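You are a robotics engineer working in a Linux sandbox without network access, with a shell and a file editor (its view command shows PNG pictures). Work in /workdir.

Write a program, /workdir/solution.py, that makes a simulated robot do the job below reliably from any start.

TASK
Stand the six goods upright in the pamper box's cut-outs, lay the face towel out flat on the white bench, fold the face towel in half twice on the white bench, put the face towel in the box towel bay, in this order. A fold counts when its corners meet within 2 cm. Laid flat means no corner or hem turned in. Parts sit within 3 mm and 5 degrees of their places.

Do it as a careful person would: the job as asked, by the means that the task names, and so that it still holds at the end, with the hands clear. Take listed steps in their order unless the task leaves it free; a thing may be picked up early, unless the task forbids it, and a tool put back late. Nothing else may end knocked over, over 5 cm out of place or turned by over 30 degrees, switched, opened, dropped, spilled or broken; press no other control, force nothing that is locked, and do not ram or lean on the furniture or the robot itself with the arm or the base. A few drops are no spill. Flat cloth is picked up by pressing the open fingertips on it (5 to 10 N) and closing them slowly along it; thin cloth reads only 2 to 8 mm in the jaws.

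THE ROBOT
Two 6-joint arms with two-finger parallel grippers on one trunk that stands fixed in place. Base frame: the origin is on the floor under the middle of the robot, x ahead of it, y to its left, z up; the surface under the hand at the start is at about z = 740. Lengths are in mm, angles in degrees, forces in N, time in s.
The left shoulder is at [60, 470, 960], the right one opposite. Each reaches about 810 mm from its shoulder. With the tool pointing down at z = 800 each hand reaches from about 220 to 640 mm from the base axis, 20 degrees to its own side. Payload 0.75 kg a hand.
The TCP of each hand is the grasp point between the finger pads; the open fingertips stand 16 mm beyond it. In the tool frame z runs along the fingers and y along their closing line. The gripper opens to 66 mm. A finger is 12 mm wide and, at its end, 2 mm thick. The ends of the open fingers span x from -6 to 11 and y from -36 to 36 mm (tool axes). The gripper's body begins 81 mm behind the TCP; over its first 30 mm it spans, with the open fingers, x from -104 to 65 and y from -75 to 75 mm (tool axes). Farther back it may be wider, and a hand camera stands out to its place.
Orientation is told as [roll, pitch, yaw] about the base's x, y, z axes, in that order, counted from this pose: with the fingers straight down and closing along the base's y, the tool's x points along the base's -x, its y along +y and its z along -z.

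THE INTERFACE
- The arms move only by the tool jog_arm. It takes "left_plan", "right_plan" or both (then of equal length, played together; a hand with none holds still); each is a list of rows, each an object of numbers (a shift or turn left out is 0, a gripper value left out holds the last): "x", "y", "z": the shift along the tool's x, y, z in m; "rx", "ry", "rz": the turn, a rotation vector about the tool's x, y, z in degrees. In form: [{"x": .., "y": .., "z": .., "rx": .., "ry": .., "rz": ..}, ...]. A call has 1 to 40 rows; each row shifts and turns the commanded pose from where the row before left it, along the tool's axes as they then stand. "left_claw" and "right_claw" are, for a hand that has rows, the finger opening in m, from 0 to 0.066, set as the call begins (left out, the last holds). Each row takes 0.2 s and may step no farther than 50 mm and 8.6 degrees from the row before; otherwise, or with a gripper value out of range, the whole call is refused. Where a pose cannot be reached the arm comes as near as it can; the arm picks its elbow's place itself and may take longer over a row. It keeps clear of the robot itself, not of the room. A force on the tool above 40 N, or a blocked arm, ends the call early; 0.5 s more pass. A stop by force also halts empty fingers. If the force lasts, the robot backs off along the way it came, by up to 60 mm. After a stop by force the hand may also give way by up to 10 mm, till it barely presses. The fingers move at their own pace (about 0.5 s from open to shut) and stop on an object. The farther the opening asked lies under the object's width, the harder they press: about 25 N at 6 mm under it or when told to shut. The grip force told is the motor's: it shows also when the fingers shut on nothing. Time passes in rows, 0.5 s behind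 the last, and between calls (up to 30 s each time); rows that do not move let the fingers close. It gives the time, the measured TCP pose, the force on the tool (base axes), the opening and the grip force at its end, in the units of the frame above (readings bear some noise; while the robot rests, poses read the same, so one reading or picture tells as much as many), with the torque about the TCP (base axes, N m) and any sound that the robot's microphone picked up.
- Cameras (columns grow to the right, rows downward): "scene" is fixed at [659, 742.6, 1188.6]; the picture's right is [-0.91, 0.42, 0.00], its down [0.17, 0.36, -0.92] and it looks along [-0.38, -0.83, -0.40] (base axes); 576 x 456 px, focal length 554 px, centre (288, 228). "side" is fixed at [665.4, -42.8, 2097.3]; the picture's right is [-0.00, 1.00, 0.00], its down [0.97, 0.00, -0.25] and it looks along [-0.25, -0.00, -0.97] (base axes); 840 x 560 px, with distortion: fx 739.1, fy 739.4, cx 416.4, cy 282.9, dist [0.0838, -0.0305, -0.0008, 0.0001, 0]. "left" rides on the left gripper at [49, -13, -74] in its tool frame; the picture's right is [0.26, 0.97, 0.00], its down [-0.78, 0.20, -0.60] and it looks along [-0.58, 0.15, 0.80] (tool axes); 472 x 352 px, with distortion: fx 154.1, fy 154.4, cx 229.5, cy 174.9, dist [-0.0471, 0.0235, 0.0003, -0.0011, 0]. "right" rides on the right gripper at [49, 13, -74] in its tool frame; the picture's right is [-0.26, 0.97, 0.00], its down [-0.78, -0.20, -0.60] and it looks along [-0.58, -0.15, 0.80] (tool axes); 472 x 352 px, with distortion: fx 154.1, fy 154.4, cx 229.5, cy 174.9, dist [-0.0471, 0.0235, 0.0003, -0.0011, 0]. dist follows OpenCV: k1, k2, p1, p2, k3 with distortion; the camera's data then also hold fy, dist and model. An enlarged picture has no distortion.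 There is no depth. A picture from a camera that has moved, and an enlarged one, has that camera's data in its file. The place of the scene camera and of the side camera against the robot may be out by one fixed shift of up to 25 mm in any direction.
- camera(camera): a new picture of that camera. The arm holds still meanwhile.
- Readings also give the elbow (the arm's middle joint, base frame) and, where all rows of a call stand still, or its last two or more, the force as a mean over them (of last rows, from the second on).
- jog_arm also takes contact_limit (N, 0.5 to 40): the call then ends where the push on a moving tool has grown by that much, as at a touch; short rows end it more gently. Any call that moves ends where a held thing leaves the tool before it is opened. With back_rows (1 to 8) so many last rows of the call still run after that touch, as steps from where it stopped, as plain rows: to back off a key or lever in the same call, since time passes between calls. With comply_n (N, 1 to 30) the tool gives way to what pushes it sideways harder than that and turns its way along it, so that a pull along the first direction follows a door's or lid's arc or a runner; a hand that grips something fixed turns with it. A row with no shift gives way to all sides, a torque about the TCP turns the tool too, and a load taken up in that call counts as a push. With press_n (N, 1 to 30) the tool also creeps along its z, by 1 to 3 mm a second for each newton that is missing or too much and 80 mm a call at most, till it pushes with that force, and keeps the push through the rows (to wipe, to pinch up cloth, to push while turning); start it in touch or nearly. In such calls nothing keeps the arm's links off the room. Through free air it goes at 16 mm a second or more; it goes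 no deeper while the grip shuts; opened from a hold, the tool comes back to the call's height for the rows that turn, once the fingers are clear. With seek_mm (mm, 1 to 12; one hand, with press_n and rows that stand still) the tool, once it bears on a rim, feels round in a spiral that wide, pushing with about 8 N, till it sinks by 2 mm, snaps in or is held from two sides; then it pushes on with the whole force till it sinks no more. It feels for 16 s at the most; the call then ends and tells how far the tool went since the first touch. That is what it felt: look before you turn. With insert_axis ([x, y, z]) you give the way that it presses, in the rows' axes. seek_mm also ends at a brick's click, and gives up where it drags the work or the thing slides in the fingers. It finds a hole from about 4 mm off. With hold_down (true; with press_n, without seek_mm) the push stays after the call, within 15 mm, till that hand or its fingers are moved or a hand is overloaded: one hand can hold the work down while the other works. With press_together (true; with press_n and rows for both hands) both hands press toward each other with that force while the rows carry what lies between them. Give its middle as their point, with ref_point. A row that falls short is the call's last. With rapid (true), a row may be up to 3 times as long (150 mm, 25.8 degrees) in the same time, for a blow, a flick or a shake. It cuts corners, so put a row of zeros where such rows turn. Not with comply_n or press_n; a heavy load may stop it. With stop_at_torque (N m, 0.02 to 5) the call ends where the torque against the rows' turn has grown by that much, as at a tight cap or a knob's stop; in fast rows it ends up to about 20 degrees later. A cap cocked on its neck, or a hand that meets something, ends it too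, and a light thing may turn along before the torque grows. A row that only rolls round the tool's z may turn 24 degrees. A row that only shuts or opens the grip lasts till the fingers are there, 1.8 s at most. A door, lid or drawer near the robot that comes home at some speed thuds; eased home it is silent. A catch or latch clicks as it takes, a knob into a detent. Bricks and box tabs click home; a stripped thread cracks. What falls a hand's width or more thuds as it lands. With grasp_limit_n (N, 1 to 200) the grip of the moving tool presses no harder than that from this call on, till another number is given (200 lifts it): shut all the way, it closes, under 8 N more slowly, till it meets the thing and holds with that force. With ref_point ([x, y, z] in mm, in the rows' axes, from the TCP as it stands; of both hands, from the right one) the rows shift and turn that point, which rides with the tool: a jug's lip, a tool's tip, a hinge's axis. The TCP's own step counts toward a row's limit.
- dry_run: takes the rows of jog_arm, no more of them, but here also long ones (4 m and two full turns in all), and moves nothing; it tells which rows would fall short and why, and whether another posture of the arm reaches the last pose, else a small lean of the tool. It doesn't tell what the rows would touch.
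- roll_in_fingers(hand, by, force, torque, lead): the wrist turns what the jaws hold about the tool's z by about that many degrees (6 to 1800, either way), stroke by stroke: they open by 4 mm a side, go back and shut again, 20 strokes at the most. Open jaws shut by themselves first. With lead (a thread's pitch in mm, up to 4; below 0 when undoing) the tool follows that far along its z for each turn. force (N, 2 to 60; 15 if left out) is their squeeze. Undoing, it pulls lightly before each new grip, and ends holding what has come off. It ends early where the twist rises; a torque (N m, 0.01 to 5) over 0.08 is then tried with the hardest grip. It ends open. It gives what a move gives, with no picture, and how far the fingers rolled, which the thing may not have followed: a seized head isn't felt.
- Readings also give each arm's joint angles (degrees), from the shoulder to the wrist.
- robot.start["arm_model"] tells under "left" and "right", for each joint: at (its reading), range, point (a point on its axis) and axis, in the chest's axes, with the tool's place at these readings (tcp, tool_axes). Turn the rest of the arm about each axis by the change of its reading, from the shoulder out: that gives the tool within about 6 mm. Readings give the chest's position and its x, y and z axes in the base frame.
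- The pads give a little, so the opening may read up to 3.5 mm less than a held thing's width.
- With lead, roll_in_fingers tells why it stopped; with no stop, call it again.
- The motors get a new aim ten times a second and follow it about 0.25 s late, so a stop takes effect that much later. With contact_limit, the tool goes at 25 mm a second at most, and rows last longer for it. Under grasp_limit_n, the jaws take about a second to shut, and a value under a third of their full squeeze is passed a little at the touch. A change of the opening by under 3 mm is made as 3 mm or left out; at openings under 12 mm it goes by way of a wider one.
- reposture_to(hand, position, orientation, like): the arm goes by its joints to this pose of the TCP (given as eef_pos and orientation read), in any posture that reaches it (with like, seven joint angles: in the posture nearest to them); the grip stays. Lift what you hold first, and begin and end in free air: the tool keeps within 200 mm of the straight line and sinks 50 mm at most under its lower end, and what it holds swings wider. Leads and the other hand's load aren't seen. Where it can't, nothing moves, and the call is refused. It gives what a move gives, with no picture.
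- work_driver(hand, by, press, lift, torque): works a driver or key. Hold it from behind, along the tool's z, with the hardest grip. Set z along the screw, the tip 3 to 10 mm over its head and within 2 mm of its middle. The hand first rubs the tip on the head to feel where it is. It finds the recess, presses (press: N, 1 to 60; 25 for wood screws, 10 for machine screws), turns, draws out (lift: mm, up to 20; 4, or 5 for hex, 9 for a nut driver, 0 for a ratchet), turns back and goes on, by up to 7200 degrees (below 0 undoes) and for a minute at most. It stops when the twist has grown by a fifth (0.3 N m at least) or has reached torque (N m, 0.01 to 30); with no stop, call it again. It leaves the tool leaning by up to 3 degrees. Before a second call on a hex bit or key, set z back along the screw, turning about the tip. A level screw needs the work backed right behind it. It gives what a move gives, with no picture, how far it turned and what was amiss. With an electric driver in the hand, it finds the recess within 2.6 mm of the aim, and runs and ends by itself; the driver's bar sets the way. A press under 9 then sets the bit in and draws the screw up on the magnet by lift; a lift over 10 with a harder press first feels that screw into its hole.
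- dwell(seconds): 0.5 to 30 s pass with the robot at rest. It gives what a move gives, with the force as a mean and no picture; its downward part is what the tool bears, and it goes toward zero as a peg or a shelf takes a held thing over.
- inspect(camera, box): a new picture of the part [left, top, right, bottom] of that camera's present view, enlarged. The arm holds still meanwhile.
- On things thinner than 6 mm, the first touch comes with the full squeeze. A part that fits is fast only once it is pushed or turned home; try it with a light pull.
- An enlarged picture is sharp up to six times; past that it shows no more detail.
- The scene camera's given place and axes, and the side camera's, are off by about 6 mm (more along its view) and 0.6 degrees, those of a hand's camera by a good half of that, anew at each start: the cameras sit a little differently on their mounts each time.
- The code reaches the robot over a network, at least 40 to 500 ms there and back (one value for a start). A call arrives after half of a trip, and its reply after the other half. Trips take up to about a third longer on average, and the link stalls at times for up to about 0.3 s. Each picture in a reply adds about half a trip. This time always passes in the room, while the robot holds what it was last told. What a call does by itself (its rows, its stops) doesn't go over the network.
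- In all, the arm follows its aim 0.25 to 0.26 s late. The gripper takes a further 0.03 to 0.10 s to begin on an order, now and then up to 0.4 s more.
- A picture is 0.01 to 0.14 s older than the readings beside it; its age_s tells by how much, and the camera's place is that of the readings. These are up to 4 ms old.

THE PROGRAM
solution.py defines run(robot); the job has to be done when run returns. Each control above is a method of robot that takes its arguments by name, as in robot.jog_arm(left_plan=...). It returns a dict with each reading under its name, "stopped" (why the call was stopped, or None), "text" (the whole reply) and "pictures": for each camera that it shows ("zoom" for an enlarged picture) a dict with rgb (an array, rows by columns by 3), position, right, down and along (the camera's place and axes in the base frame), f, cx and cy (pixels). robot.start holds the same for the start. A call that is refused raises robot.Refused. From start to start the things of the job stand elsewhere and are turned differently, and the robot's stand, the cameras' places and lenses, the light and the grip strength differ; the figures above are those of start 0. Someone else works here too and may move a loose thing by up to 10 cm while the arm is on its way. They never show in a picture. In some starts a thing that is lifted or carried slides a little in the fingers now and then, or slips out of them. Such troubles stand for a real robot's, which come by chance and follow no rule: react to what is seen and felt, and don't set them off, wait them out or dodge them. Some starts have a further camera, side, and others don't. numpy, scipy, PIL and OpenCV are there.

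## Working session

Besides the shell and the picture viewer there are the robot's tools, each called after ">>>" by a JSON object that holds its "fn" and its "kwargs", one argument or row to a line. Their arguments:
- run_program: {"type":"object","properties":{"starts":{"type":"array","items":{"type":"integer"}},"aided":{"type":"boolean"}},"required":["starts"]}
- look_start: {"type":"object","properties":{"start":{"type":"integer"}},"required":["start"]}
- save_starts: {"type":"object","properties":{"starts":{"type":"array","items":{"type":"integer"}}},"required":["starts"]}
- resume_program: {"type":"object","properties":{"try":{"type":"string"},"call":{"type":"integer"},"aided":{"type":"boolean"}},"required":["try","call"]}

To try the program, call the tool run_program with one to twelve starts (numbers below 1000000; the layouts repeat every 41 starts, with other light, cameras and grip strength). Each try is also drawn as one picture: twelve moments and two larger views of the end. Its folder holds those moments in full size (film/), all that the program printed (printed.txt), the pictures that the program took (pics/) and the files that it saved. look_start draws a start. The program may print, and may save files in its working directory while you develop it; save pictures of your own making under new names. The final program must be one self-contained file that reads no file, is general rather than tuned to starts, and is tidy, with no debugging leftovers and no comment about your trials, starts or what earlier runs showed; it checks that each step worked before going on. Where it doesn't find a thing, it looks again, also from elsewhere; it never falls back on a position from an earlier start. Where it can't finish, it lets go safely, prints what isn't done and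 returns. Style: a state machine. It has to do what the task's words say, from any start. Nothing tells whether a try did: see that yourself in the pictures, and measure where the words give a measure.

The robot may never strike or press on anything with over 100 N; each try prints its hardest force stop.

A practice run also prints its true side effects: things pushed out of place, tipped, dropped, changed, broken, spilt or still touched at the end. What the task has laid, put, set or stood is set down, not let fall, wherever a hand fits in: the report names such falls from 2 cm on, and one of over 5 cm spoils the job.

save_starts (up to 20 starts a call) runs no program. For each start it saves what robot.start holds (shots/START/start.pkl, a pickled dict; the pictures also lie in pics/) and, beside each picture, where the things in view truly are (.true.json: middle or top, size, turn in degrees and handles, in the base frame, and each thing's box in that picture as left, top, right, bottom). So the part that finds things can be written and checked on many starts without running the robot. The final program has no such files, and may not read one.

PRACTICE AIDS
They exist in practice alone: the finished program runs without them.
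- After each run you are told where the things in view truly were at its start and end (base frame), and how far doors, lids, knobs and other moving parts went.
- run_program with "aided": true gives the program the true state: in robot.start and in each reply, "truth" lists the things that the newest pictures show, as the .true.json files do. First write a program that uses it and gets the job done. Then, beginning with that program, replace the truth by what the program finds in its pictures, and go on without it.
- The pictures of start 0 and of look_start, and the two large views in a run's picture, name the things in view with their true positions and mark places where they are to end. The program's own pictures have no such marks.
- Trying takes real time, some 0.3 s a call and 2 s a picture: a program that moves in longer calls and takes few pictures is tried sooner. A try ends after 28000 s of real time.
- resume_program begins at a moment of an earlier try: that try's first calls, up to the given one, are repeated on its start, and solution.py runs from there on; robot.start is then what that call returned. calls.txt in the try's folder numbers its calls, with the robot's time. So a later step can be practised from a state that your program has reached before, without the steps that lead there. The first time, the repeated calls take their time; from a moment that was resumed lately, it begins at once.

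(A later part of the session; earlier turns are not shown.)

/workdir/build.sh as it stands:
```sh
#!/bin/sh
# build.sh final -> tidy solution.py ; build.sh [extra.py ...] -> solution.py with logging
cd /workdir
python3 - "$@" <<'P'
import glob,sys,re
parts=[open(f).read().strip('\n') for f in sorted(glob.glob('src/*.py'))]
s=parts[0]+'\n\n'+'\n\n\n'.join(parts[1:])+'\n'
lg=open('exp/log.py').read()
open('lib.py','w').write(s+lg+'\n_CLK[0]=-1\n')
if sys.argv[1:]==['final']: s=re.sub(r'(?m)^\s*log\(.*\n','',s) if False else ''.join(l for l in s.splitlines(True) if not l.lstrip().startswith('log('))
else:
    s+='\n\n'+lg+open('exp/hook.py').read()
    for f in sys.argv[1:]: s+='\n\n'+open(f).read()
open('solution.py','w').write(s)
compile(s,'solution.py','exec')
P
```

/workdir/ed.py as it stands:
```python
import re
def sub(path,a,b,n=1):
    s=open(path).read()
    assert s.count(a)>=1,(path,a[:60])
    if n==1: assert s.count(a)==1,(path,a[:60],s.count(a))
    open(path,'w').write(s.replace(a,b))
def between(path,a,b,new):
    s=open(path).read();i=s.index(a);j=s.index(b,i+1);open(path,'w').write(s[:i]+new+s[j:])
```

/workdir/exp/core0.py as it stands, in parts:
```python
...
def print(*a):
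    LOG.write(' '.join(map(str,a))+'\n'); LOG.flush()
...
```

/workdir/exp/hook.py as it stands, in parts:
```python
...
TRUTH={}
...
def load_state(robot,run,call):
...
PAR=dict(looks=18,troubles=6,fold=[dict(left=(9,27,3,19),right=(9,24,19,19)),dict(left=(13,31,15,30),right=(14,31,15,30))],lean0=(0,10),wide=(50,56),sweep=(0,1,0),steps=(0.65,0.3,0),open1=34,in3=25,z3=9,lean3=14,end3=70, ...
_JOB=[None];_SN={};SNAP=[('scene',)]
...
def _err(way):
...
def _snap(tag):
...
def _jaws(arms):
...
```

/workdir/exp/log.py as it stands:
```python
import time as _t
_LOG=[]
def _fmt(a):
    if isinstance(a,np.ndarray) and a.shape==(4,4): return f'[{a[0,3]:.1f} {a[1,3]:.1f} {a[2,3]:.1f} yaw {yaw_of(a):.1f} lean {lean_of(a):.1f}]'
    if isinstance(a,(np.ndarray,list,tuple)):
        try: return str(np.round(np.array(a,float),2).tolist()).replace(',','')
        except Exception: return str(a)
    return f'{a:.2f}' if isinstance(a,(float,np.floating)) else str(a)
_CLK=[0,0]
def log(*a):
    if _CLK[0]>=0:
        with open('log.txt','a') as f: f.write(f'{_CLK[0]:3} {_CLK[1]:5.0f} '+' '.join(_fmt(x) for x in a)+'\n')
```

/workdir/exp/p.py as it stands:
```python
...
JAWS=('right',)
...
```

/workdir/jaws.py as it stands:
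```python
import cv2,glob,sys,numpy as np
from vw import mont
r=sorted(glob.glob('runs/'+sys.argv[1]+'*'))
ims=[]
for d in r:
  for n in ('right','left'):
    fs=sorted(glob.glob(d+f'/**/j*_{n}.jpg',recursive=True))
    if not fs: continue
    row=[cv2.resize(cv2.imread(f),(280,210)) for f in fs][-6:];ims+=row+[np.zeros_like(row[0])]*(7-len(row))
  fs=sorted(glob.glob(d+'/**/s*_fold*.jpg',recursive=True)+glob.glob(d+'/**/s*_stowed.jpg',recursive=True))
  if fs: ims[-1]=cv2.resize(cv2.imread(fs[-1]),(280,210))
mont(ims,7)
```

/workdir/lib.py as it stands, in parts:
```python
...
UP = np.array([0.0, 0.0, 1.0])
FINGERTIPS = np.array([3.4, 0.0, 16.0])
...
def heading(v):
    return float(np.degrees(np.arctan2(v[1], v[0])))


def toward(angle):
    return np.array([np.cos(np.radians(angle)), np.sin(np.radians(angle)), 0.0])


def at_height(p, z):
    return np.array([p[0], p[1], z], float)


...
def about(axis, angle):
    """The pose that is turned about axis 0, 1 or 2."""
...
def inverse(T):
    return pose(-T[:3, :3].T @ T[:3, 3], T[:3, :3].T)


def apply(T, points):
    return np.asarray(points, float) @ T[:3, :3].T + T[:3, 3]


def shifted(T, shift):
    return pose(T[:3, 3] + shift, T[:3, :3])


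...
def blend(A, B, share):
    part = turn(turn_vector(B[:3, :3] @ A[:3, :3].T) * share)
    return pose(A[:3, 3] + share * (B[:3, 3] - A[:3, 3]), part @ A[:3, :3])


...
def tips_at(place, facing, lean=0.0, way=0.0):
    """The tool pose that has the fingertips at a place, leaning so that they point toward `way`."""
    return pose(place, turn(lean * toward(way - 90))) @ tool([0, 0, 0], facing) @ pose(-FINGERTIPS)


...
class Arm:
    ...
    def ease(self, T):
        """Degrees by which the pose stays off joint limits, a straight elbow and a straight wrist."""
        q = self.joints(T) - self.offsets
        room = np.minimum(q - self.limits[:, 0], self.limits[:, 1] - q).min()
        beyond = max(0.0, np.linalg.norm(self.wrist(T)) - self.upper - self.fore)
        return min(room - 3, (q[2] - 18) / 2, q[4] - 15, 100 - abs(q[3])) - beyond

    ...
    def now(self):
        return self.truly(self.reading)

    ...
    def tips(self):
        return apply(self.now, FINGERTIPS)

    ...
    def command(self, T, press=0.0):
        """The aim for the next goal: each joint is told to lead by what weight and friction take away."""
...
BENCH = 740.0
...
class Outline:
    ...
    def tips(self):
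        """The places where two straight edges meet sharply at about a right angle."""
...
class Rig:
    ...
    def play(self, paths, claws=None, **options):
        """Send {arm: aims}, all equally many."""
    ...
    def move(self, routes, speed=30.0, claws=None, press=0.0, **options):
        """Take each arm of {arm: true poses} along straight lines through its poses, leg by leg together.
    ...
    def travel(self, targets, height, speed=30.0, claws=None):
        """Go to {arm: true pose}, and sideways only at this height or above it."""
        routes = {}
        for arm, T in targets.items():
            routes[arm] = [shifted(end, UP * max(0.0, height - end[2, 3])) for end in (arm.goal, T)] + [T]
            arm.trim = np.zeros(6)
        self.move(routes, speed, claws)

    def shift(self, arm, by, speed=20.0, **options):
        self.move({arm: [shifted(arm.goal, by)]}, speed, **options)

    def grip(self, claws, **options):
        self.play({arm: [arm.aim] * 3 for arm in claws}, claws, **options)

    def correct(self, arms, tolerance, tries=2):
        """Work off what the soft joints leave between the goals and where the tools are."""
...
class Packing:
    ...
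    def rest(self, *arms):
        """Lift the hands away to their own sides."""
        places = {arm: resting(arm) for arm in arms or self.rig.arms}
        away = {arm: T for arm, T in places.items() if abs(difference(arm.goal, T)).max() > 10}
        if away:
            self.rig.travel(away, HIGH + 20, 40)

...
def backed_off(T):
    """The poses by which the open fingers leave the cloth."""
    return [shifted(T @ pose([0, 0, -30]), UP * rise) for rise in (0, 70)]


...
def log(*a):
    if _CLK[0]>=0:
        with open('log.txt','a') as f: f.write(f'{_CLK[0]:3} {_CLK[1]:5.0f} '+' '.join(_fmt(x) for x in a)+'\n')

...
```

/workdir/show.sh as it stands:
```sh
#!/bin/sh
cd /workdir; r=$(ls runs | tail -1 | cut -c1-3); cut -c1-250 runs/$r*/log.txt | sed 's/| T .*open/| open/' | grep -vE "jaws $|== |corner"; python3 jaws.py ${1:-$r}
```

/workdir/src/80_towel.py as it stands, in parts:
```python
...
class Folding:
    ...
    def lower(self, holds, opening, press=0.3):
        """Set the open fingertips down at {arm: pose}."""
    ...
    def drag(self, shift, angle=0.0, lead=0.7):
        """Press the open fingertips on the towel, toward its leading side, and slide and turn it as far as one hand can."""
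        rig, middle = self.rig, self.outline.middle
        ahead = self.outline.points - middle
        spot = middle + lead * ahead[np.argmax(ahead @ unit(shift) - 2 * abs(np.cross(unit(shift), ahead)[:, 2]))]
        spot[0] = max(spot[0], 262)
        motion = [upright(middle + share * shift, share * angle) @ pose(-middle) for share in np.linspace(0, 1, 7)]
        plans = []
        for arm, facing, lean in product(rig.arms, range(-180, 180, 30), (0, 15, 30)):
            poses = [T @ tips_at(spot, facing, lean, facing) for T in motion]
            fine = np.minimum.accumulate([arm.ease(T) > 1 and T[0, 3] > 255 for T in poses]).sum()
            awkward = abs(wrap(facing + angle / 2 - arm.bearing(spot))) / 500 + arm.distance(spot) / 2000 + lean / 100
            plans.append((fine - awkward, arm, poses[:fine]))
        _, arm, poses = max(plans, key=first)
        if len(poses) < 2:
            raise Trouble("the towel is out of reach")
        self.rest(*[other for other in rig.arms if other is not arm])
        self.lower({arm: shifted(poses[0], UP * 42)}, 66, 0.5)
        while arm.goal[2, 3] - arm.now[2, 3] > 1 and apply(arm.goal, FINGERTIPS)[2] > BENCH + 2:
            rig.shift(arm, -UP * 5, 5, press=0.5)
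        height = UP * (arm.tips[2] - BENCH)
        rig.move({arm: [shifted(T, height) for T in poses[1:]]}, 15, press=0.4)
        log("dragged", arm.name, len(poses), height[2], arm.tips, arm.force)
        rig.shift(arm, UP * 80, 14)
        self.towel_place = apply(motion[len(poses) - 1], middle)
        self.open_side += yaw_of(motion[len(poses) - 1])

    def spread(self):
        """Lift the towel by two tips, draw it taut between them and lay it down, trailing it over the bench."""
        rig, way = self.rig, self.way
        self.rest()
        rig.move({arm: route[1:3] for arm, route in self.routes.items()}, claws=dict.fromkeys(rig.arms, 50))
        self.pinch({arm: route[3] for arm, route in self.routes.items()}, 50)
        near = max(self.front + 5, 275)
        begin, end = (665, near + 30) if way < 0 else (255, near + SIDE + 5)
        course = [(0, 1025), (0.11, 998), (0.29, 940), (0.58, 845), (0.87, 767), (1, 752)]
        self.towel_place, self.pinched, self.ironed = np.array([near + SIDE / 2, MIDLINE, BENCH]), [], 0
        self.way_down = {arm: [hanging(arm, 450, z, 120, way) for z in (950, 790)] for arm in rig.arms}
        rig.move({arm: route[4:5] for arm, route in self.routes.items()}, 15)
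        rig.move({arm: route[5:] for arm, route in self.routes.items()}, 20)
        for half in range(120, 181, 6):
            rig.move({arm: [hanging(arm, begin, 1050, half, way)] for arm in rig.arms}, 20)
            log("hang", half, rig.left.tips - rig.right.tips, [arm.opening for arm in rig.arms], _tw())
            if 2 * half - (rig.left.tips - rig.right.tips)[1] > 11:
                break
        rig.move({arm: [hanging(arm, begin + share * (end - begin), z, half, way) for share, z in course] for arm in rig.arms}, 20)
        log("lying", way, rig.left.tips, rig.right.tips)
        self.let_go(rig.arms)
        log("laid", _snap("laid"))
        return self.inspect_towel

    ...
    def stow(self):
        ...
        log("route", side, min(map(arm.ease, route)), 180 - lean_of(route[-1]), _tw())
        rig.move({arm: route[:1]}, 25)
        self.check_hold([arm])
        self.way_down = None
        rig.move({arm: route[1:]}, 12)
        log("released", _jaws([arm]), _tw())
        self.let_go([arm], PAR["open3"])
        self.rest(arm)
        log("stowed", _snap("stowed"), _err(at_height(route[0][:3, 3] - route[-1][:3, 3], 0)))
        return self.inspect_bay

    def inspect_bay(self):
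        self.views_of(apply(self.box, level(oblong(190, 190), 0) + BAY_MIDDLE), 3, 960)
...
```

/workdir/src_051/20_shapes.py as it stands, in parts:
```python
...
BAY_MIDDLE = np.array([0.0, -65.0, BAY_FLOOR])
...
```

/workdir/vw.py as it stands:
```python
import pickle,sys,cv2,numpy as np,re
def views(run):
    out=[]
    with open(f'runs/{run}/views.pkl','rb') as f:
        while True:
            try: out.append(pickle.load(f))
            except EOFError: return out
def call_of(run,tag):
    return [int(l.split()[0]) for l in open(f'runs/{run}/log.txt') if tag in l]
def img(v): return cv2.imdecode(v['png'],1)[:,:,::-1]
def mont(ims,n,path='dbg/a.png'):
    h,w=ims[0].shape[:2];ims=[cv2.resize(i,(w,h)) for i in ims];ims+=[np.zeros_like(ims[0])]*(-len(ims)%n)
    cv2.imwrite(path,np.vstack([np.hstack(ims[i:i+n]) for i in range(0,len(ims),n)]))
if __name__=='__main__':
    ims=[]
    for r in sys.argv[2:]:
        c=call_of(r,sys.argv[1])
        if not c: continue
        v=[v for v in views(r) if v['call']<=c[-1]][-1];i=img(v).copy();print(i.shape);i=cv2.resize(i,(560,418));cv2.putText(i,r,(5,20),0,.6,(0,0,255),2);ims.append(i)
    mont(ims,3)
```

View /workdir/dbg/a.png

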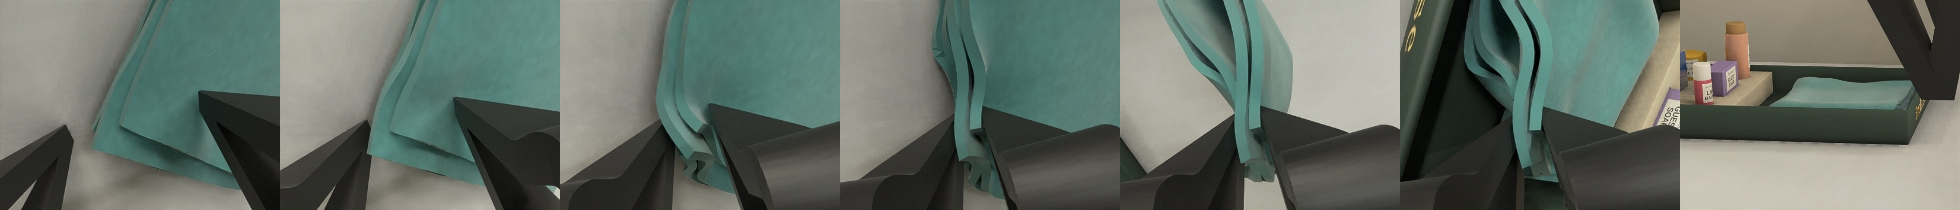

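```bash
cd /workdir && python3 - <<'EOF'
from ed import *
p='src/80_towel.py'
between(p,'''        self.lower({arm: shifted(poses[0], UP * 42)}, 66, 0.5)''','''        self.towel_place = apply(motion''','''        self.stroke(arm, poses, 66)
''')
sub(p,'''    def spread(self):''','''    def stroke(self, arm, poses, opening):
        """Come down on the towel till the fingertips bear on it, and move them along the poses, which lie on its ground."""
        rig, ground = self.rig, apply(poses[0], FINGERTIPS)[2]
        self.lower({arm: shifted(poses[0], UP * 42)}, opening, 0.5)
        while arm.goal[2, 3] - arm.now[2, 3] > 1 and apply(arm.goal, FINGERTIPS)[2] > ground + 2:
            rig.shift(arm, -UP * 5, 5, press=0.5)
        height = UP * (arm.tips[2] - ground)
        log("touch", height[2], arm.force, _jaws([arm]))
        rig.move({arm: [shifted(T, height) for T in poses[1:]]}, 15, press=0.4)
        log("dragged", arm.name, len(poses), arm.tips - apply(poses[-1], FINGERTIPS), arm.force, _jaws([arm]), _err(toward(0)))
        rig.shift(arm, UP * 80, 14)

    def spread(self):''')
sub(p,'''        return self.inspect_bay

''','''        self.open_side = heading(route[-1][:3, 3] - route[0][:3, 3])
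        return self.square_up

    def square_up(self):
        """Slide the towel's open corner into the corner of the bay, whose walls bring its layers even."""
        arm, way = self.rig.right, self.open_side
        corner = apply(self.box, BAY_MIDDLE) + 135.8 * toward(way)
        facing = max((way, way + 180), key=lambda facing: arm.ease(tips_at(corner, facing)))
        self.stroke(arm, [tips_at(corner - along * toward(way), facing) for along in PAR["square"]], PAR["wide4"])
        log("squared", _jaws([arm]))
        self.rest(arm)
        log("squared", _snap("stowed"), _err(toward(0)))
        return self.inspect_bay

''')
open('exp/p.py','w').write("""RUN,CALL,FROM,UNTIL='055_start20',413,None,'inspect_bay'
JAWS=('right',)
PAR.update(sweep=(0,1,1),in3=58,z3=2,lean3=20,lean0=(0,13),square=(85,55),wide4=45)
""")
sub(p,'_err(at_height(route[0][:3, 3] - route[-1][:3, 3], 0))','_err(toward(0))')
EOF
./build.sh exp/r.py exp/p.py; grep -n "BAY_MIDDLE" src/20_shapes.py
```

```text
149:BAY_MIDDLE = np.array([0.0, -65.0, BAY_FLOOR])
```

>>> {"fn": "resume_program", "kwargs": {
  "try": "055_start20",
  "call": 413,
  "aided": true
}}

```text
start 20: the program ran to its end; ended at 844 s after 40 calls; force stops 0; side effects: none; picture: runs/057_start20/film.png
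truly, at the start (base frame, mm): pamper box middle [508.0, -58.0, 760.0], turned -92.0 degrees; lip balm middle [567.0, -204.0, 773.0], turned -146.0 degrees; guest soap middle [486.0, -251.0, 764.0], turned -152.0 degrees; salts tube middle [417.0, -306.0, 784.0], turned -52.0 degrees; butter tin middle [278.0, -445.0, 761.0], turned -144.0 degrees; bath oil bottle middle [359.0, -255.0, 781.0], turned 133.0 degrees; beeswax candle middle [504.0, -501.0, 764.0], turned 175.0 degrees; face towel middle [395.0, 289.0, 761.0], its own corners [[463.0, 307.0, 757.0], [410.0, 246.0, 742.0], [475.0, 262.0, 743.0], [291.0, 392.0, 743.0]], 24% lying open; white bench top [540.0, 10.0, 740.0], turned -90.0 degrees; box towel bay top [443.0, -56.0, 744.0], turned -92.0 degrees
truly, at the end (base frame, mm): pamper box middle [584.0, -404.0, 760.0], turned -90.0 degrees; lip balm middle [648.0, -337.0, 787.0], turned -109.0 degrees; guest soap middle [649.0, -401.0, 778.0], turned -90.0 degrees; salts tube middle [649.0, -468.0, 798.0], turned -45.0 degrees; butter tin middle [710.0, -342.0, 775.0], turned 178.0 degrees; bath oil bottle middle [710.0, -403.0, 795.0], turned -180.0 degrees; beeswax candle middle [712.0, -464.0, 778.0], turned -149.0 degrees; face towel middle [499.0, -426.0, 758.0], its own corners [[441.0, -498.0, 758.0], [428.0, -498.0, 765.0], [426.0, -487.0, 766.0], [445.0, -498.0, 747.0]], 25% lying open; white bench top [540.0, 10.0, 740.0], turned -90.0 degrees; box towel bay top [519.0, -404.0, 744.0], turned -90.0 degrees
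```

```bash
cd /workdir && ./show.sh | grep -vE "towel|shape|jaws"
```

```text
415   791 box [4.08 -0.99 -0.89 0.02 0.03 0.2] 0.84 256
417   795 before stow SPREAD 17.5 3:[0.0 0.0] 0:[3.0 -7.0] 1:[-4.0 -1.0] 2:[12.0 6.0] z [ 3. 14. 21. 23.]
420   800 down ('right', '[-1.45 -1.65 -2.45]', '[-2.3 -3.9 13.8]')
427   804 pinched [[9.5 32.1]] | open 0.25 top 777.0
429   808 route -90 13.52 40.00 | open 0.12 top 1007.0
432   817 released  | open 0.24 top 800.0
437   825 stowed | open 0.25 top 783.0 SPREAD 23.0 3:[0.0 0.0] 0:[-7.0 -1.0] 1:[-18.0 1.0] 2:[-19.0 13.0] z [ 7. 14. 18. 27.]
440   831 down ('right', '[-0.26 -0.13 -2.67]', '[0.9 0.4 3.6]')
447   836 touch 12.29 [-4.3 -1.2 11.6] 
449   838 dragged right 2 [5.11 5.41 14.48] [10.4 1.8 -0.1]  SPREAD 21.1 3:[0.0 0.0] 0:[-4.0 0.0] 1:[-16.0 0.0] 2:[-18.0 11.0] z [ 7. 18. 25. 27.]
451   840 squared 
453   843 squared | open 0.25 top 774.0 SPREAD 22.0 3:[0.0 0.0] 0:[-4.0 0.0] 1:[-17.0 0.0] 2:[-19.0 11.0] z [ 7. 18. 25. 26.]
```

View /workdir/dbg/a.png

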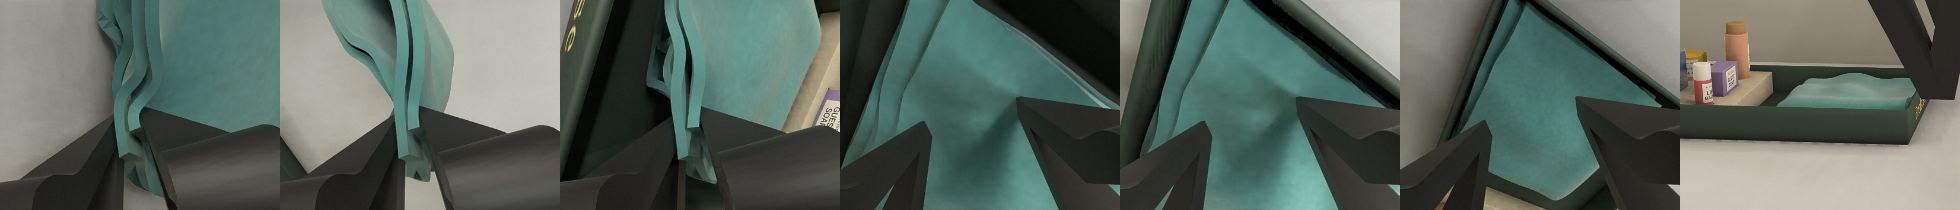

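```bash
cd /workdir && cat > exp/cyc.py <<'EOF'
def _offs(inward):
    c=np.array(TRUTH['towel']['own_corners']);M=np.array([toward(inward),toward(inward+90)]).T
    return (c@M)[ORDER]
def _corner(inward):
    c=np.array(TRUTH['towel']['own_corners']);u,v=toward(inward-45),toward(inward+45)
    return at_height((c@u).min()*u+(c@v).min()*v,BENCH)
def cycle(job,V):
    rig,arm=job.rig,job.rig.right
    t=TRUTH['towel'];c=np.array(t['own_corners']);inward=heading(np.array(t['middle'])-c.mean(0));corner=_corner(inward);before=_offs(inward)
    side=-90
    def held(along,rise,lean): return tips_at(corner+along*toward(inward)+UP*rise,inward+side,lean,inward)
    def jaw(w,k):
        s=w/66;lean=np.interp(w,*V['lean']);along=V['inner']-w/2*np.cos(np.radians(lean))-V.get('pull',0)*(1-s)
        return held(along,V['z']+w/2*np.sin(np.radians(lean)),lean)
    job.lower({arm:jaw(V['steps'][0],0)},V['steps'][0],V['press'])
    zs=[]
    for w in V['steps'][1:]:
        T=arm.command(jaw(w,0),V['press']);rig.play({arm:[T]*2},{arm:w});zs.append(arm.tips[2]-BENCH)
    op=arm.opening;_jaws([arm]);at=(arm.tips-corner)@toward(inward)
    rig.move({arm:[held(at+50,100,14),held(at+70,230,0)]},15);_jaws([arm])
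    L=V['out'];e=V.get('end',at)
    rig.move({arm:[held(e+125,235,0),held(e+120,170,0),held(e+75,135,.3*L),held(e+28,80,.75*L),*[held(e+a,r,L) for a,r in V['last']]]},12);_jaws([arm])
    rig.grip({arm:V['open']});rig.move({arm:backed_off(arm.goal) if V.get('back',1) else [shifted(arm.goal,UP*80)]},14)
    after=_offs(inward);d=after-before;d-=d[1:3].mean(0);s=np.linalg.norm(after[:,None]-after,axis=2).max()
    log('CYC z',zs,'op',op,'at',round(at),'d',d.round(),'now',(after-after[1:3].mean(0)).round(),'spread',round(s),'z',np.array(TRUTH['towel']['own_corners'])[ORDER,2]-740)
    return s
def run(robot):
    job,_=load_state(robot,RUN,CALL);_JOB[0]=job
    job.rig.grip({job.rig.right:66});job.rest(job.rig.left)
    for V in VARS:
        if cycle(job,V)>45: break
BASE=dict(lean=([0,66],[20,20]),inner=58,z=1,press=.6,steps=(66,43,20,0),out=40,last=[(0,31)],open=28)
RUN,CALL,ORDER='055_start20',413,[3,0,1,2]
JAWS=('right',)
EOF
cat > exp/p.py <<'EOF'
VARS=[dict(BASE,lean=([0,14,20,43,66],[30,30,24,12,9]),inner=58,steps=(66,50,36,24,14,0),out=30,last=[(0,20)])]*4
EOF
./build.sh exp/cyc.py exp/p.py; cat > cy.sh <<'EOF'
#!/bin/sh
cd /workdir; r=$(ls runs | tail -1); grep -hE "CYC|TROUBLE|STOPPED" runs/$r/log.txt | sed 's/\.0\b//g'; tail -3 runs/$r/printed.txt
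python3 - $r <<'P'
import cv2,glob,sys
from vw import mont
fs=sorted(glob.glob(f'runs/{sys.argv[1]}/**/j*.jpg',recursive=True))
if fs: mont([cv2.resize(cv2.imread(f),(320,240)) for f in fs],6)
P
EOF
chmod +x cy.sh
```

```text
(no output)
```

>>> {"fn": "resume_program", "kwargs": {
  "try": "055_start20",
  "call": 413,
  "aided": true
}}

```text
start 20: the program crashed; ended at 788 s after 1 calls; force stops 0; side effects: none; picture: runs/058_start20/film.png
truly, at the start (base frame, mm): pamper box middle [508.0, -58.0, 760.0], turned -92.0 degrees; lip balm middle [567.0, -204.0, 773.0], turned -146.0 degrees; guest soap middle [486.0, -251.0, 764.0], turned -152.0 degrees; salts tube middle [417.0, -306.0, 784.0], turned -52.0 degrees; butter tin middle [278.0, -445.0, 761.0], turned -144.0 degrees; bath oil bottle middle [359.0, -255.0, 781.0], turned 133.0 degrees; beeswax candle middle [504.0, -501.0, 764.0], turned 175.0 degrees; face towel middle [395.0, 289.0, 761.0], its own corners [[463.0, 307.0, 757.0], [410.0, 246.0, 742.0], [475.0, 262.0, 743.0], [291.0, 392.0, 743.0]], 24% lying open; white bench top [540.0, 10.0, 740.0], turned -90.0 degrees; box towel bay top [443.0, -56.0, 744.0], turned -92.0 degrees
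truly, at the end (base frame, mm): pamper box middle [584.0, -404.0, 760.0], turned -90.0 degrees; lip balm middle [648.0, -337.0, 787.0], turned -109.0 degrees; guest soap middle [649.0, -401.0, 778.0], turned -90.0 degrees; salts tube middle [649.0, -468.0, 798.0], turned -45.0 degrees; butter tin middle [710.0, -342.0, 775.0], turned 178.0 degrees; bath oil bottle middle [710.0, -403.0, 795.0], turned -180.0 degrees; beeswax candle middle [712.0, -464.0, 778.0], turned -149.0 degrees; face towel middle [392.0, -61.0, 752.0], its own corners [[402.0, -157.0, 754.0], [396.0, -164.0, 761.0], [389.0, -148.0, 763.0], [395.0, -160.0, 743.0]], 27% lying open; white bench top [540.0, 10.0, 740.0], turned -90.0 degrees; box towel bay top [519.0, -404.0, 744.0], turned -90.0 degrees
Traceback (most recent call last):
  File "solution.py", line 2101, in run
    if cycle(job,V)>45: break
       ~~~~~^^^^^^^
  File "solution.py", line 2079, in cycle
    t=TRUTH['towel'];c=np.array(t['own_corners']);inward=heading(np.array(t['middle'])-c.mean(0));corner=_corner(inward);before=_offs(inward)
                                                                          ~^^^^^^^^^^
KeyError: 'middle'
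```

```bash
cd /workdir && ./cy.sh
```

```text
    t=TRUTH['towel'];c=np.array(t['own_corners']);inward=heading(np.array(t['middle'])-c.mean(0));corner=_corner(inward);before=_offs(inward)
                                                                          ~^^^^^^^^^^
KeyError: 'middle'grep: runs/058_start20/log.txt: No such file or directory
```

View /workdir/dbg/a.png

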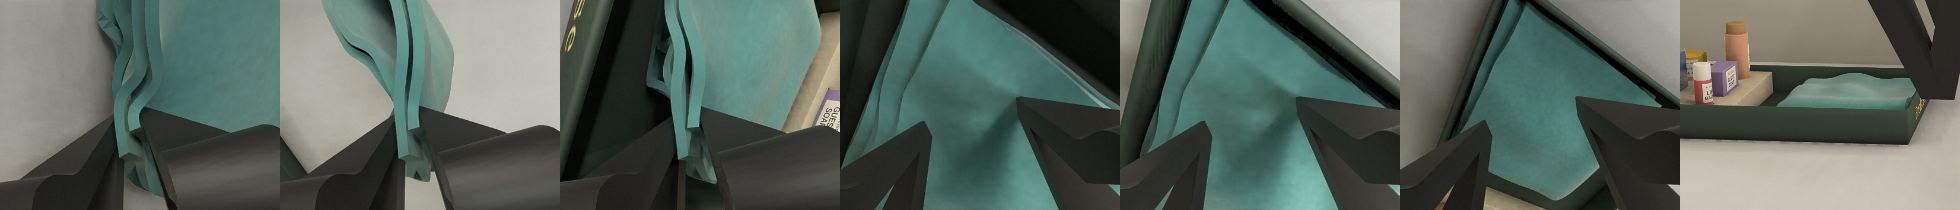

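```bash
cd /workdir && python3 -c "
from vw import views
print(views('055_start20')[-1]['towel'])"
```

```text
{'name': 'face towel', 'centre': [392.0, -61.0, 752.0], 'corners': [[496.0, -52.0, 743.0], [393.0, 44.0, 750.0], [288.0, -58.0, 745.0], [396.0, -164.0, 761.0]], 'top_z': 769.0, 'own_corners': [[402.0, -157.0, 754.0], [396.0, -164.0, 761.0], [389.0, -148.0, 763.0], [395.0, -160.0, 743.0]], 'lies_open': 0.27}
```

```bash
cd /workdir && sed -i "s/t\['middle'\]/t['centre']/" exp/cyc.py && ./build.sh exp/cyc.py exp/p.py
```

```text
(no output)
```

>>> {"fn": "resume_program", "kwargs": {
  "try": "055_start20",
  "call": 413,
  "aided": true
}}

```text
start 20: the program crashed; ended at 800 s after 8 calls; force stops 0; side effects: face towel is still touched; picture: runs/059_start20/film.png
truly, at the start (base frame, mm): pamper box middle [508.0, -58.0, 760.0], turned -92.0 degrees; lip balm middle [567.0, -204.0, 773.0], turned -146.0 degrees; guest soap middle [486.0, -251.0, 764.0], turned -152.0 degrees; salts tube middle [417.0, -306.0, 784.0], turned -52.0 degrees; butter tin middle [278.0, -445.0, 761.0], turned -144.0 degrees; bath oil bottle middle [359.0, -255.0, 781.0], turned 133.0 degrees; beeswax candle middle [504.0, -501.0, 764.0], turned 175.0 degrees; face towel middle [395.0, 289.0, 761.0], its own corners [[463.0, 307.0, 757.0], [410.0, 246.0, 742.0], [475.0, 262.0, 743.0], [291.0, 392.0, 743.0]], 24% lying open; white bench top [540.0, 10.0, 740.0], turned -90.0 degrees; box towel bay top [443.0, -56.0, 744.0], turned -92.0 degrees
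truly, at the end (base frame, mm): pamper box middle [584.0, -404.0, 760.0], turned -90.0 degrees; lip balm middle [648.0, -337.0, 787.0], turned -109.0 degrees; guest soap middle [649.0, -401.0, 778.0], turned -90.0 degrees; salts tube middle [649.0, -468.0, 798.0], turned -45.0 degrees; butter tin middle [710.0, -342.0, 775.0], turned 178.0 degrees; bath oil bottle middle [710.0, -403.0, 795.0], turned -180.0 degrees; beeswax candle middle [712.0, -464.0, 778.0], turned -149.0 degrees; face towel middle [395.0, -58.0, 752.0], its own corners [[403.0, -130.0, 769.0], [396.0, -134.0, 782.0], [393.0, -125.0, 780.0], [395.0, -117.0, 747.0]], 25% lying open; white bench top [540.0, 10.0, 740.0], turned -90.0 degrees; box towel bay top [519.0, -404.0, 744.0], turned -90.0 degrees
Traceback (most recent call last):
  File "solution.py", line 2101, in run
    if cycle(job,V)>45: break
       ~~~~~^^^^^^^
  File "solution.py", line 2088, in cycle
    T=arm.command(jaw(w,0),V['press']);rig.play({arm:[T]*2},{arm:w});zs.append(arm.tips[2]-BENCH)
                                       ~~~~~~~~^^^^^^^^^^^^^^^^^^^^^
  File "solution.py", line 920, in play
    raise Stopped(reply["stopped"] or "a pose is out of reach")
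<run_path>.Stopped: stopped in row 2 (right hand): the held thing left the tool; the commanded pose is now the measured one
```

```bash
cd /workdir && ./cy.sh
```

```text
421   800 STOPPED stopped in row 2 (right hand): the held thing left the tool; the commanded pose is now the measured one
  File "solution.py", line 920, in play
    raise Stopped(reply["stopped"] or "a pose is out of reach")
<run_path>.Stopped: stopped in row 2 (right hand): the held thing left the tool; the commanded pose is now the measured one
```

View /workdir/dbg/a.png

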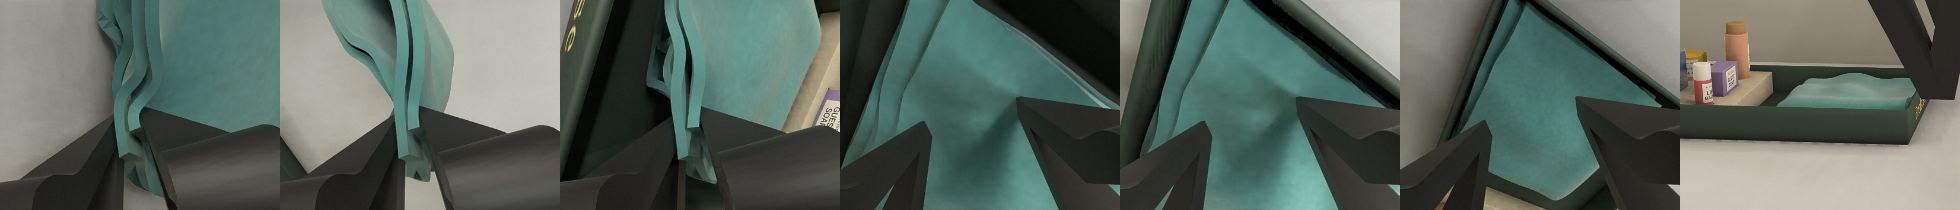

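```bash
cd /workdir && python3 - <<'EOF'
from ed import *
sub('exp/cyc.py',"T=arm.command(jaw(w,0),V['press']);","T=arm.command(jaw(w or V['shut'],0),V['press']) if w else arm.aim;")
sub('exp/cyc.py',"op=arm.opening;","log('CYC tips',((np.array(TRUTH['towel']['own_corners'])[ORDER]-arm.tips)@about(2,inward)[:3,:3]).round());op=arm.opening;")
open('exp/p.py','w').write("VARS=[dict(BASE,lean=([0,14,20,43,66],[30,30,24,12,9]),inner=58,steps=(66,50,36,22,0),out=30,last=[(0,20)])]*4\n")
EOF
./build.sh exp/cyc.py exp/p.py
```

```text
(no output)
```

>>> {"fn": "resume_program", "kwargs": {
  "try": "055_start20",
  "call": 413,
  "aided": true
}}

```text
start 20: the program crashed; ended at 824 s after 21 calls; force stops 0; side effects: face towel is still touched; picture: runs/060_start20/film.png
truly, at the start (base frame, mm): pamper box middle [508.0, -58.0, 760.0], turned -92.0 degrees; lip balm middle [567.0, -204.0, 773.0], turned -146.0 degrees; guest soap middle [486.0, -251.0, 764.0], turned -152.0 degrees; salts tube middle [417.0, -306.0, 784.0], turned -52.0 degrees; butter tin middle [278.0, -445.0, 761.0], turned -144.0 degrees; bath oil bottle middle [359.0, -255.0, 781.0], turned 133.0 degrees; beeswax candle middle [504.0, -501.0, 764.0], turned 175.0 degrees; face towel middle [395.0, 289.0, 761.0], its own corners [[463.0, 307.0, 757.0], [410.0, 246.0, 742.0], [475.0, 262.0, 743.0], [291.0, 392.0, 743.0]], 24% lying open; white bench top [540.0, 10.0, 740.0], turned -90.0 degrees; box towel bay top [443.0, -56.0, 744.0], turned -92.0 degrees
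truly, at the end (base frame, mm): pamper box middle [584.0, -404.0, 760.0], turned -90.0 degrees; lip balm middle [648.0, -337.0, 787.0], turned -109.0 degrees; guest soap middle [649.0, -401.0, 778.0], turned -90.0 degrees; salts tube middle [649.0, -468.0, 798.0], turned -45.0 degrees; butter tin middle [710.0, -342.0, 775.0], turned 178.0 degrees; bath oil bottle middle [710.0, -403.0, 795.0], turned -180.0 degrees; beeswax candle middle [712.0, -464.0, 778.0], turned -149.0 degrees; face towel middle [392.0, -79.0, 753.0], its own corners [[403.0, -142.0, 766.0], [398.0, -148.0, 784.0], [393.0, -142.0, 783.0], [390.0, -138.0, 753.0]], 25% lying open; white bench top [540.0, 10.0, 740.0], turned -90.0 degrees; box towel bay top [519.0, -404.0, 744.0], turned -90.0 degrees
Traceback (most recent call last):
  File "solution.py", line 2101, in run
    if cycle(job,V)>45: break
       ~~~~~^^^^^^^
  File "solution.py", line 2088, in cycle
    T=arm.command(jaw(w or V['shut'],0),V['press']) if w else arm.aim;rig.play({arm:[T]*2},{arm:w});zs.append(arm.tips[2]-BENCH)
                                                                      ~~~~~~~~^^^^^^^^^^^^^^^^^^^^^
  File "solution.py", line 920, in play
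    raise Stopped(reply["stopped"] or "a pose is out of reach")
<run_path>.Stopped: stopped in row 2 (right hand): the held thing left the tool; the commanded pose is now the measured one
```

```bash
cd /workdir && ./cy.sh
```

```text
421   800 CYC tips [[-4 2 6] [-12 -9 24] [-19 -1 39] [-9 2 36]]
428   815 CYC z [4.76 5.97 6.63 7.75] op 9.50 at 49 d [[11 3] [-3 4] [3 -4] [-2 -0]] now [[12 7] [1 0] [-1 -0] [11 9]] spread 15 z [8 21 28 29]
434   824 STOPPED stopped in row 2 (right hand): the held thing left the tool; the commanded pose is now the measured one
  File "solution.py", line 920, in play
    raise Stopped(reply["stopped"] or "a pose is out of reach")
<run_path>.Stopped: stopped in row 2 (right hand): the held thing left the tool; the commanded pose is now the measured one
```

```bash
cd /workdir && grep -E "^--43[2-4]" -A0 runs/060_start20/replies.txt | cut -c1-200; sed -n '/^--434/,$p' runs/060_start20/replies.txt | head -30 | cut -c1-200; sed -n '/^--433/,/^--434/p' runs/060_start20/replies.txt | grep -E "right_(grip|cont)"
```

```text
--432 clock: 820.7
--
--433 clock: 822.2
--
--434 clock: 824.1
--434 clock: 824.1
left_eef_pos: [298.6, 433.4, 1020.2]
left_orientation: [0.6, 0.3, -0.1]
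left_contact_force: [0.5, 0.4, -0.5]
left_wrist_torque: [0.01, -0.02, -0.01]
left_gripper_width: 65.7
left_grip_force: 0.0
left_joint angles: [9.1, -21.4, 0.0, 119.3, -0.5, 82.6, 9.1]
left_elbow: [5.9, 478.9, 1261.0]
right_eef_pos: [407.1, -131.5, 763.5]
right_orientation: [23.9, 0.1, -2.1]
right_contact_force: [-3.6, -2.4, 2.7]
right_wrist_torque: [0.16, -0.14, -0.16]
right_gripper_width: 22.0
right_grip_force: 5.0
right_joint angles: [36.8, 36.4, 0.0, 100.7, 36.0, 32.7, 10.0]
right_elbow: [241.0, -334.8, 1165.9]
right joints allow a turn about the tool's z of: [160.0, -180.0]
chest position: [-0.2, 0.1, 960.2]
chest axes: [[1.0, 0.0, 0.0001], [0.0, 1.0, 0.0], [-0.0001, 0.0, 1.0]]
stopped in row 2 (right hand): the held thing left the tool; the commanded pose is now the measured one
right_contact_force: [2.9, 2.4, 1.5]
right_gripper_width: 34.2
right_grip_force: 1.1
```

```bash
cd /workdir && python3 - <<'EOF'
from ed import *
between('exp/cyc.py',"        T=arm.command(jaw(w or","    log('CYC tips'","""        try: rig.play({arm:[arm.command(jaw(w,0),V['press']) if w else arm.aim]*2},{arm:w})
        except Stopped: rig.play({arm:[arm.command(jaw(w or 20,0),V['press'])]*2},{arm:w})
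        zs.append(arm.tips[2]-BENCH)
""")
between('exp/cyc.py',"    after=_offs(inward);","def run","""    def report(*a):
        after=_offs(inward);d=after-before;d-=d[1:3].mean(0);s=np.linalg.norm(after[:,None]-after,axis=2).max()
        log('CYC',*a,'d',d.round(),'now',(after-after[1:3].mean(0)).round(),'spread',round(s),'z',np.array(TRUTH['towel']['own_corners'])[ORDER,2]-740)
        return s
    s=report('z',np.round(zs),'op',op,'at',round(at))
    if V.get('pat'):
        corner=_corner(inward)
        rig.move({arm:[held(V['pat'][0],60,0)]},30,{arm:12})
        rig.move({arm:[held(a,z,0) for a in V['pat'] for z in (40,6,40)]},12,press=.4)
        s=report('   pat')
    return s
""")
open('exp/p.py','w').write("VARS=[dict(BASE,lean=([0,14,20,43,66],[30,30,24,12,9]),inner=58,steps=(66,50,36,22,0),out=30,last=[(0,20)],pat=(60,40,22))]*4\n")
EOF
./build.sh exp/cyc.py exp/p.py
```

```text
(no output)
```

>>> {"fn": "resume_program", "kwargs": {
  "try": "055_start20",
  "call": 413,
  "aided": true
}}

```text
start 20: the program ran to its end; ended at 892 s after 49 calls; force stops 0; side effects: none; picture: runs/061_start20/film.png
truly, at the start (base frame, mm): pamper box middle [508.0, -58.0, 760.0], turned -92.0 degrees; lip balm middle [567.0, -204.0, 773.0], turned -146.0 degrees; guest soap middle [486.0, -251.0, 764.0], turned -152.0 degrees; salts tube middle [417.0, -306.0, 784.0], turned -52.0 degrees; butter tin middle [278.0, -445.0, 761.0], turned -144.0 degrees; bath oil bottle middle [359.0, -255.0, 781.0], turned 133.0 degrees; beeswax candle middle [504.0, -501.0, 764.0], turned 175.0 degrees; face towel middle [395.0, 289.0, 761.0], its own corners [[463.0, 307.0, 757.0], [410.0, 246.0, 742.0], [475.0, 262.0, 743.0], [291.0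, 392.0, 743.0]], 24% lying open; white bench top [540.0, 10.0, 740.0], turned -90.0 degrees; box towel bay top [443.0, -56.0, 744.0], turned -92.0 degrees
truly, at the end (base frame, mm): pamper box middle [584.0, -404.0, 760.0], turned -90.0 degrees; lip balm middle [648.0, -337.0, 787.0], turned -109.0 degrees; guest soap middle [649.0, -401.0, 778.0], turned -90.0 degrees; salts tube middle [649.0, -468.0, 798.0], turned -45.0 degrees; butter tin middle [710.0, -342.0, 775.0], turned 178.0 degrees; bath oil bottle middle [710.0, -403.0, 795.0], turned -180.0 degrees; beeswax candle middle [712.0, -464.0, 778.0], turned -149.0 degrees; face towel middle [386.0, -76.0, 752.0], its own corners [[394.0, -182.0, 743.0], [381.0, -177.0, 753.0], [372.0, -174.0, 760.0], [339.0, -157.0, 745.0]], 29% lying open; white bench top [540.0, 10.0, 740.0], turned -90.0 degrees; box towel bay top [519.0, -404.0, 744.0], turned -90.0 degrees
```

```bash
cd /workdir && ./cy.sh
```

```text
421   800 CYC tips [[-3 2 2] [-14 -6 28] [-17 -1 41] [-10 4 37]]
428   815 CYC z [5 6 7 8] op 9.90 at 49 d [[5 7] [-3 -1] [3 1] [-4 5]] now [[5 11] [1 -5] [-1 5] [9 14]] spread 20 z [5 15 20 23]
430   822 CYC    pat d [[4 10] [-4 0] [4 -0] [-2 3]] now [[5 14] [-1 -3] [1 3] [10 13]] spread 19 z [4 11 20 22]
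437   832 CYC tips [[-5 10 5] [-6 -8 12] [-15 -1 31] [-9 3 33]]
444   848 CYC z [5 6 6 8] op 8.40 at 49 d [[8 2] [1 -0] [-1 0] [-1 0]] now [[12 16] [-0 -4] [0 4] [9 14]] spread 23 z [3 8 18 24]
446   855 CYC    pat d [[9 2] [-0 0] [0 0] [-1 -1]] now [[12 17] [-1 -3] [1 3] [8 12]] spread 24 z [3 7 19 22]
453   864 CYC tips [[-12 9 4] [-4 -3 9] [-10 7 22] [-10 5 36]]
460   884 CYC z [6 6 7 8] op 8.00 at 51 d [[7 32] [-1 -4] [1 4] [-2 3]] now [[19 49] [-2 -7] [2 7] [7 16]] spread 59 z [5 3 14 21]
462   892 CYC    pat d [[8 33] [-1 -4] [1 4] [-4 3]] now [[20 50] [-2 -7] [2 7] [5 16]] spread 60 z [5 3 13 20]
```

```bash
cd /workdir && sed -n 135,180p src/20_shapes.py; grep -n "^Good\|Good(" src/20_shapes.py | cut -c1-170; grep "== " runs/057_start20/log.txt; sed -n '/def clearance/,/^def /p;/def hand_points/,/^def /p' src/*.py | head -50
```

```text
        self.outline = parts[0][0]
        self.height = parts[-1][2]
        self.radius = float(np.linalg.norm(self.outline, axis=1).max())
        self.seat = pose([*place, HOLE_FLOOR])

    def width(self, facing):
        return float(np.ptp(self.outline @ toward(facing + 90)[:2]))

    def alike(self, T):
        return [T @ about(2, angle) for angle in range(0, 360, self.period or 15)]


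BENCH = 740.0
WALL_TOP, INSERT_TOP, HOLE_FLOOR, BAY_FLOOR = 38.4, 31.0, 14.0, 4.0
BAY_MIDDLE = np.array([0.0, -65.0, BAY_FLOOR])
GOODS = [
    Good("butter tin", [(ring(50), 0, 42)], 2.3, 0, (-61, 127.1), 35, None, marks=[(42, 42)]),
    Good("beeswax candle", [(ring(50.8, 6), 0, 48)], 1.5, 60, (61, 127.1), 38, (0.08, 0.4, -3, -0.65, 42)),
    Good("guest soap", [(oblong(58, 24), 0, 48)], 1.1, 180, (-2, 65.1), 37, (0.06, 0.28, 0.14, 0.5, 36)),
    Good("lip balm", [(ring(19), 0, 48), (ring(19), 48, 66)], 1.0, 0, (-66, 65.1), 50, (0.34, 2, -0.12, 0.4, 24)),
    Good("bath oil bottle", [(oblong(32, 32), 0, 62), (ring(21), 62, 82)], 1.3, 90, (1, 127.1), 52,
         (-1, -0.05, 0.15, 1, 50)),
    Good("salts tube", [(ring(28), 0, 76), (ring(23), 76, 88)], 1.0, 0, (65, 65.1), 62, (0.14, 0.36, -0.42, -0.07, 60)),
]


def box_shape():
    """The box, with its frame under its middle and the insert toward +y."""
    outer, inner = oblong(200.3, 330), oblong(191.8, 321.6)
    insert = oblong(191.8, 129.8) + [0, 95.9]
    solids = [prism(oblong(3.5, 330) + [x, 0], 1, WALL_TOP - 1) for x in (-98, 98)]
    solids += [prism(oblong(200, 3.5) + [0, y], 1, WALL_TOP - 1) for y in (-163, 163)]
    solids.append(prism(insert, 0, INSERT_TOP))
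    wall = dict(crease=False, light=1, bevel=1.2, step=5)
    inside = rim(inner, WALL_TOP, side=-1, **wall)
    edges = [rim(outer, WALL_TOP, **wall), rim(outer, 0, cap=-1, **wall), inside[inside[:, 1] > 45],
             rim(insert, BAY_FLOOR, cap=-1, crease=False, light=-1, step=4)[:48],
             rim(insert, INSERT_TOP, crease=False, light=-1, step=4)[:48],
             rim(insert, INSERT_TOP, light=-1, step=4)[48:]]
    for good in GOODS:
        hole = good.outline * (1 + 0.65 / abs(good.outline).max(0)) + good.seat[:2, 3]
        edges.append(rim(hole, INSERT_TOP, side=-1, light=-1))
    return Shape(solids, edges)


BOX = box_shape()
119:class Good(Shape):
151:    Good("butter tin", [(ring(50), 0, 42)], 2.3, 0, (-61, 127.1), 35, None, marks=[(42, 42)]),
152:    Good("beeswax candle", [(ring(50.8, 6), 0, 48)], 1.5, 60, (61, 127.1), 38, (0.08, 0.4, -3, -0.65, 42)),
153:    Good("guest soap", [(oblong(58, 24), 0, 48)], 1.1, 180, (-2, 65.1), 37, (0.06, 0.28, 0.14, 0.5, 36)),
154:    Good("lip balm", [(ring(19), 0, 48), (ring(19), 48, 66)], 1.0, 0, (-66, 65.1), 50, (0.34, 2, -0.12, 0.4, 24)),
155:    Good("bath oil bottle", [(oblong(32, 32), 0, 62), (ring(21), 62, 82)], 1.3, 90, (1, 127.1), 52,
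157:    Good("salts tube", [(ring(28), 0, 76), (ring(23), 76, 88)], 1.0, 0, (65, 65.1), 62, (0.14, 0.36, -0.42, -0.07, 60)),
413   787 == bring_quarter 
413   787 == stow 
437   825 == square_up 
def hand_points(opening):
    """Points on the outside of the fingers, the gripper's body and the camera."""
    points = []
    for z in (16, 12, 8, 4, 0, -6, -12, -20, -30, -45, -60, -75):
        back = 16 - z
        for x in np.linspace(-1.4 - 0.36 * back, 8.3 + 0.2 * back, 3):
            points += [[x, side * (opening / 2 + out), z] for side in (-1, 1) for out in (0, min(2.1 + 0.45 * back, 42))]
    points += [[x, y, -81] for x in np.linspace(-104, 65, 9) for y in np.linspace(-75, 75, 8)]
    points += [[x, y, z] for x, z in ((40, -66), (72, -80), (80, -110)) for y in (-35, -12, 12, 35)]
    return np.array(points)


def clearance(points, obstacles):
def clearance(points, obstacles):
    """About how far the points keep off the (shape, pose)s."""
    least = np.inf
    for shape, T in obstacles:
        local = apply(inverse(T), points)
        least = min(least, *[(local @ planes[:, :3].T + planes[:, 3]).max(1).min() for planes in shape.solids])
    return least


def room_along(routes):
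```

```bash
cd /workdir && cat > exp/sq.py <<'EOF'
def rep(tag):
    c=np.array(TRUTH['towel']['own_corners'])[ORDER];l=apply(inverse(_JOB[0].box),c)-BAY_MIDDLE
    log('CYC',tag,'gap to walls(near,side)',np.c_[96+l[:,1],96-abs(l[:,0])].round(),'z',l[:,2].round(),'spread',round(np.linalg.norm(c[:,None,:2]-c[:,:2],axis=2).max()),_snap('stowed')[:0])
def at(job,near,side,z): return apply(job.box,BAY_MIDDLE+[SIDE_*(96-side),near-96,z])
def push(job,a,b,facing,opening,lean,way):
    rig,arm=job.rig,job.rig.right
    A,B=[tips_at(at(job,*p),facing,lean,way) for p in (a,b)]
    rig.travel({arm:shifted(A,UP*50)},880,claws={arm:opening});rig.correct([arm],1)
    rig.move({arm:[A]},8);rig.correct([arm],1);_jaws([arm]);rig.move({arm:[B]},6);log('CYC pushed',arm.tips-apply(B,FINGERTIPS),arm.force);_jaws([arm]);rep('pushing')
    rig.move({arm:[blend(B,A,.3),shifted(blend(B,A,.3),UP*90)]},12);_jaws([arm])
def run(robot):
    job,_=load_state(robot,RUN,CALL);_JOB[0]=job;arm=job.rig.right
    job.rig.grip({arm:66});rep('start')
    for s in STEPS:
        if s[0]=='push': push(job,*s[1:])
        else: job.stroke(arm,[tips_at(at(job,*p,0),s[3]) for p in s[1:3]],s[4])
        rep(s[0])
RUN,CALL,ORDER,SIDE_='057_start20',437,[3,0,1,2],1
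JAWS=('right',)
EOF
cat > exp/p.py <<'EOF'
STEPS=[('push',(182,55,3),(140,55,3),0,50,10,0),('push',(75,182,3),(75,135,3),90,66,0,0)]
EOF
./build.sh exp/sq.py exp/p.py
```

```text
(no output)
```

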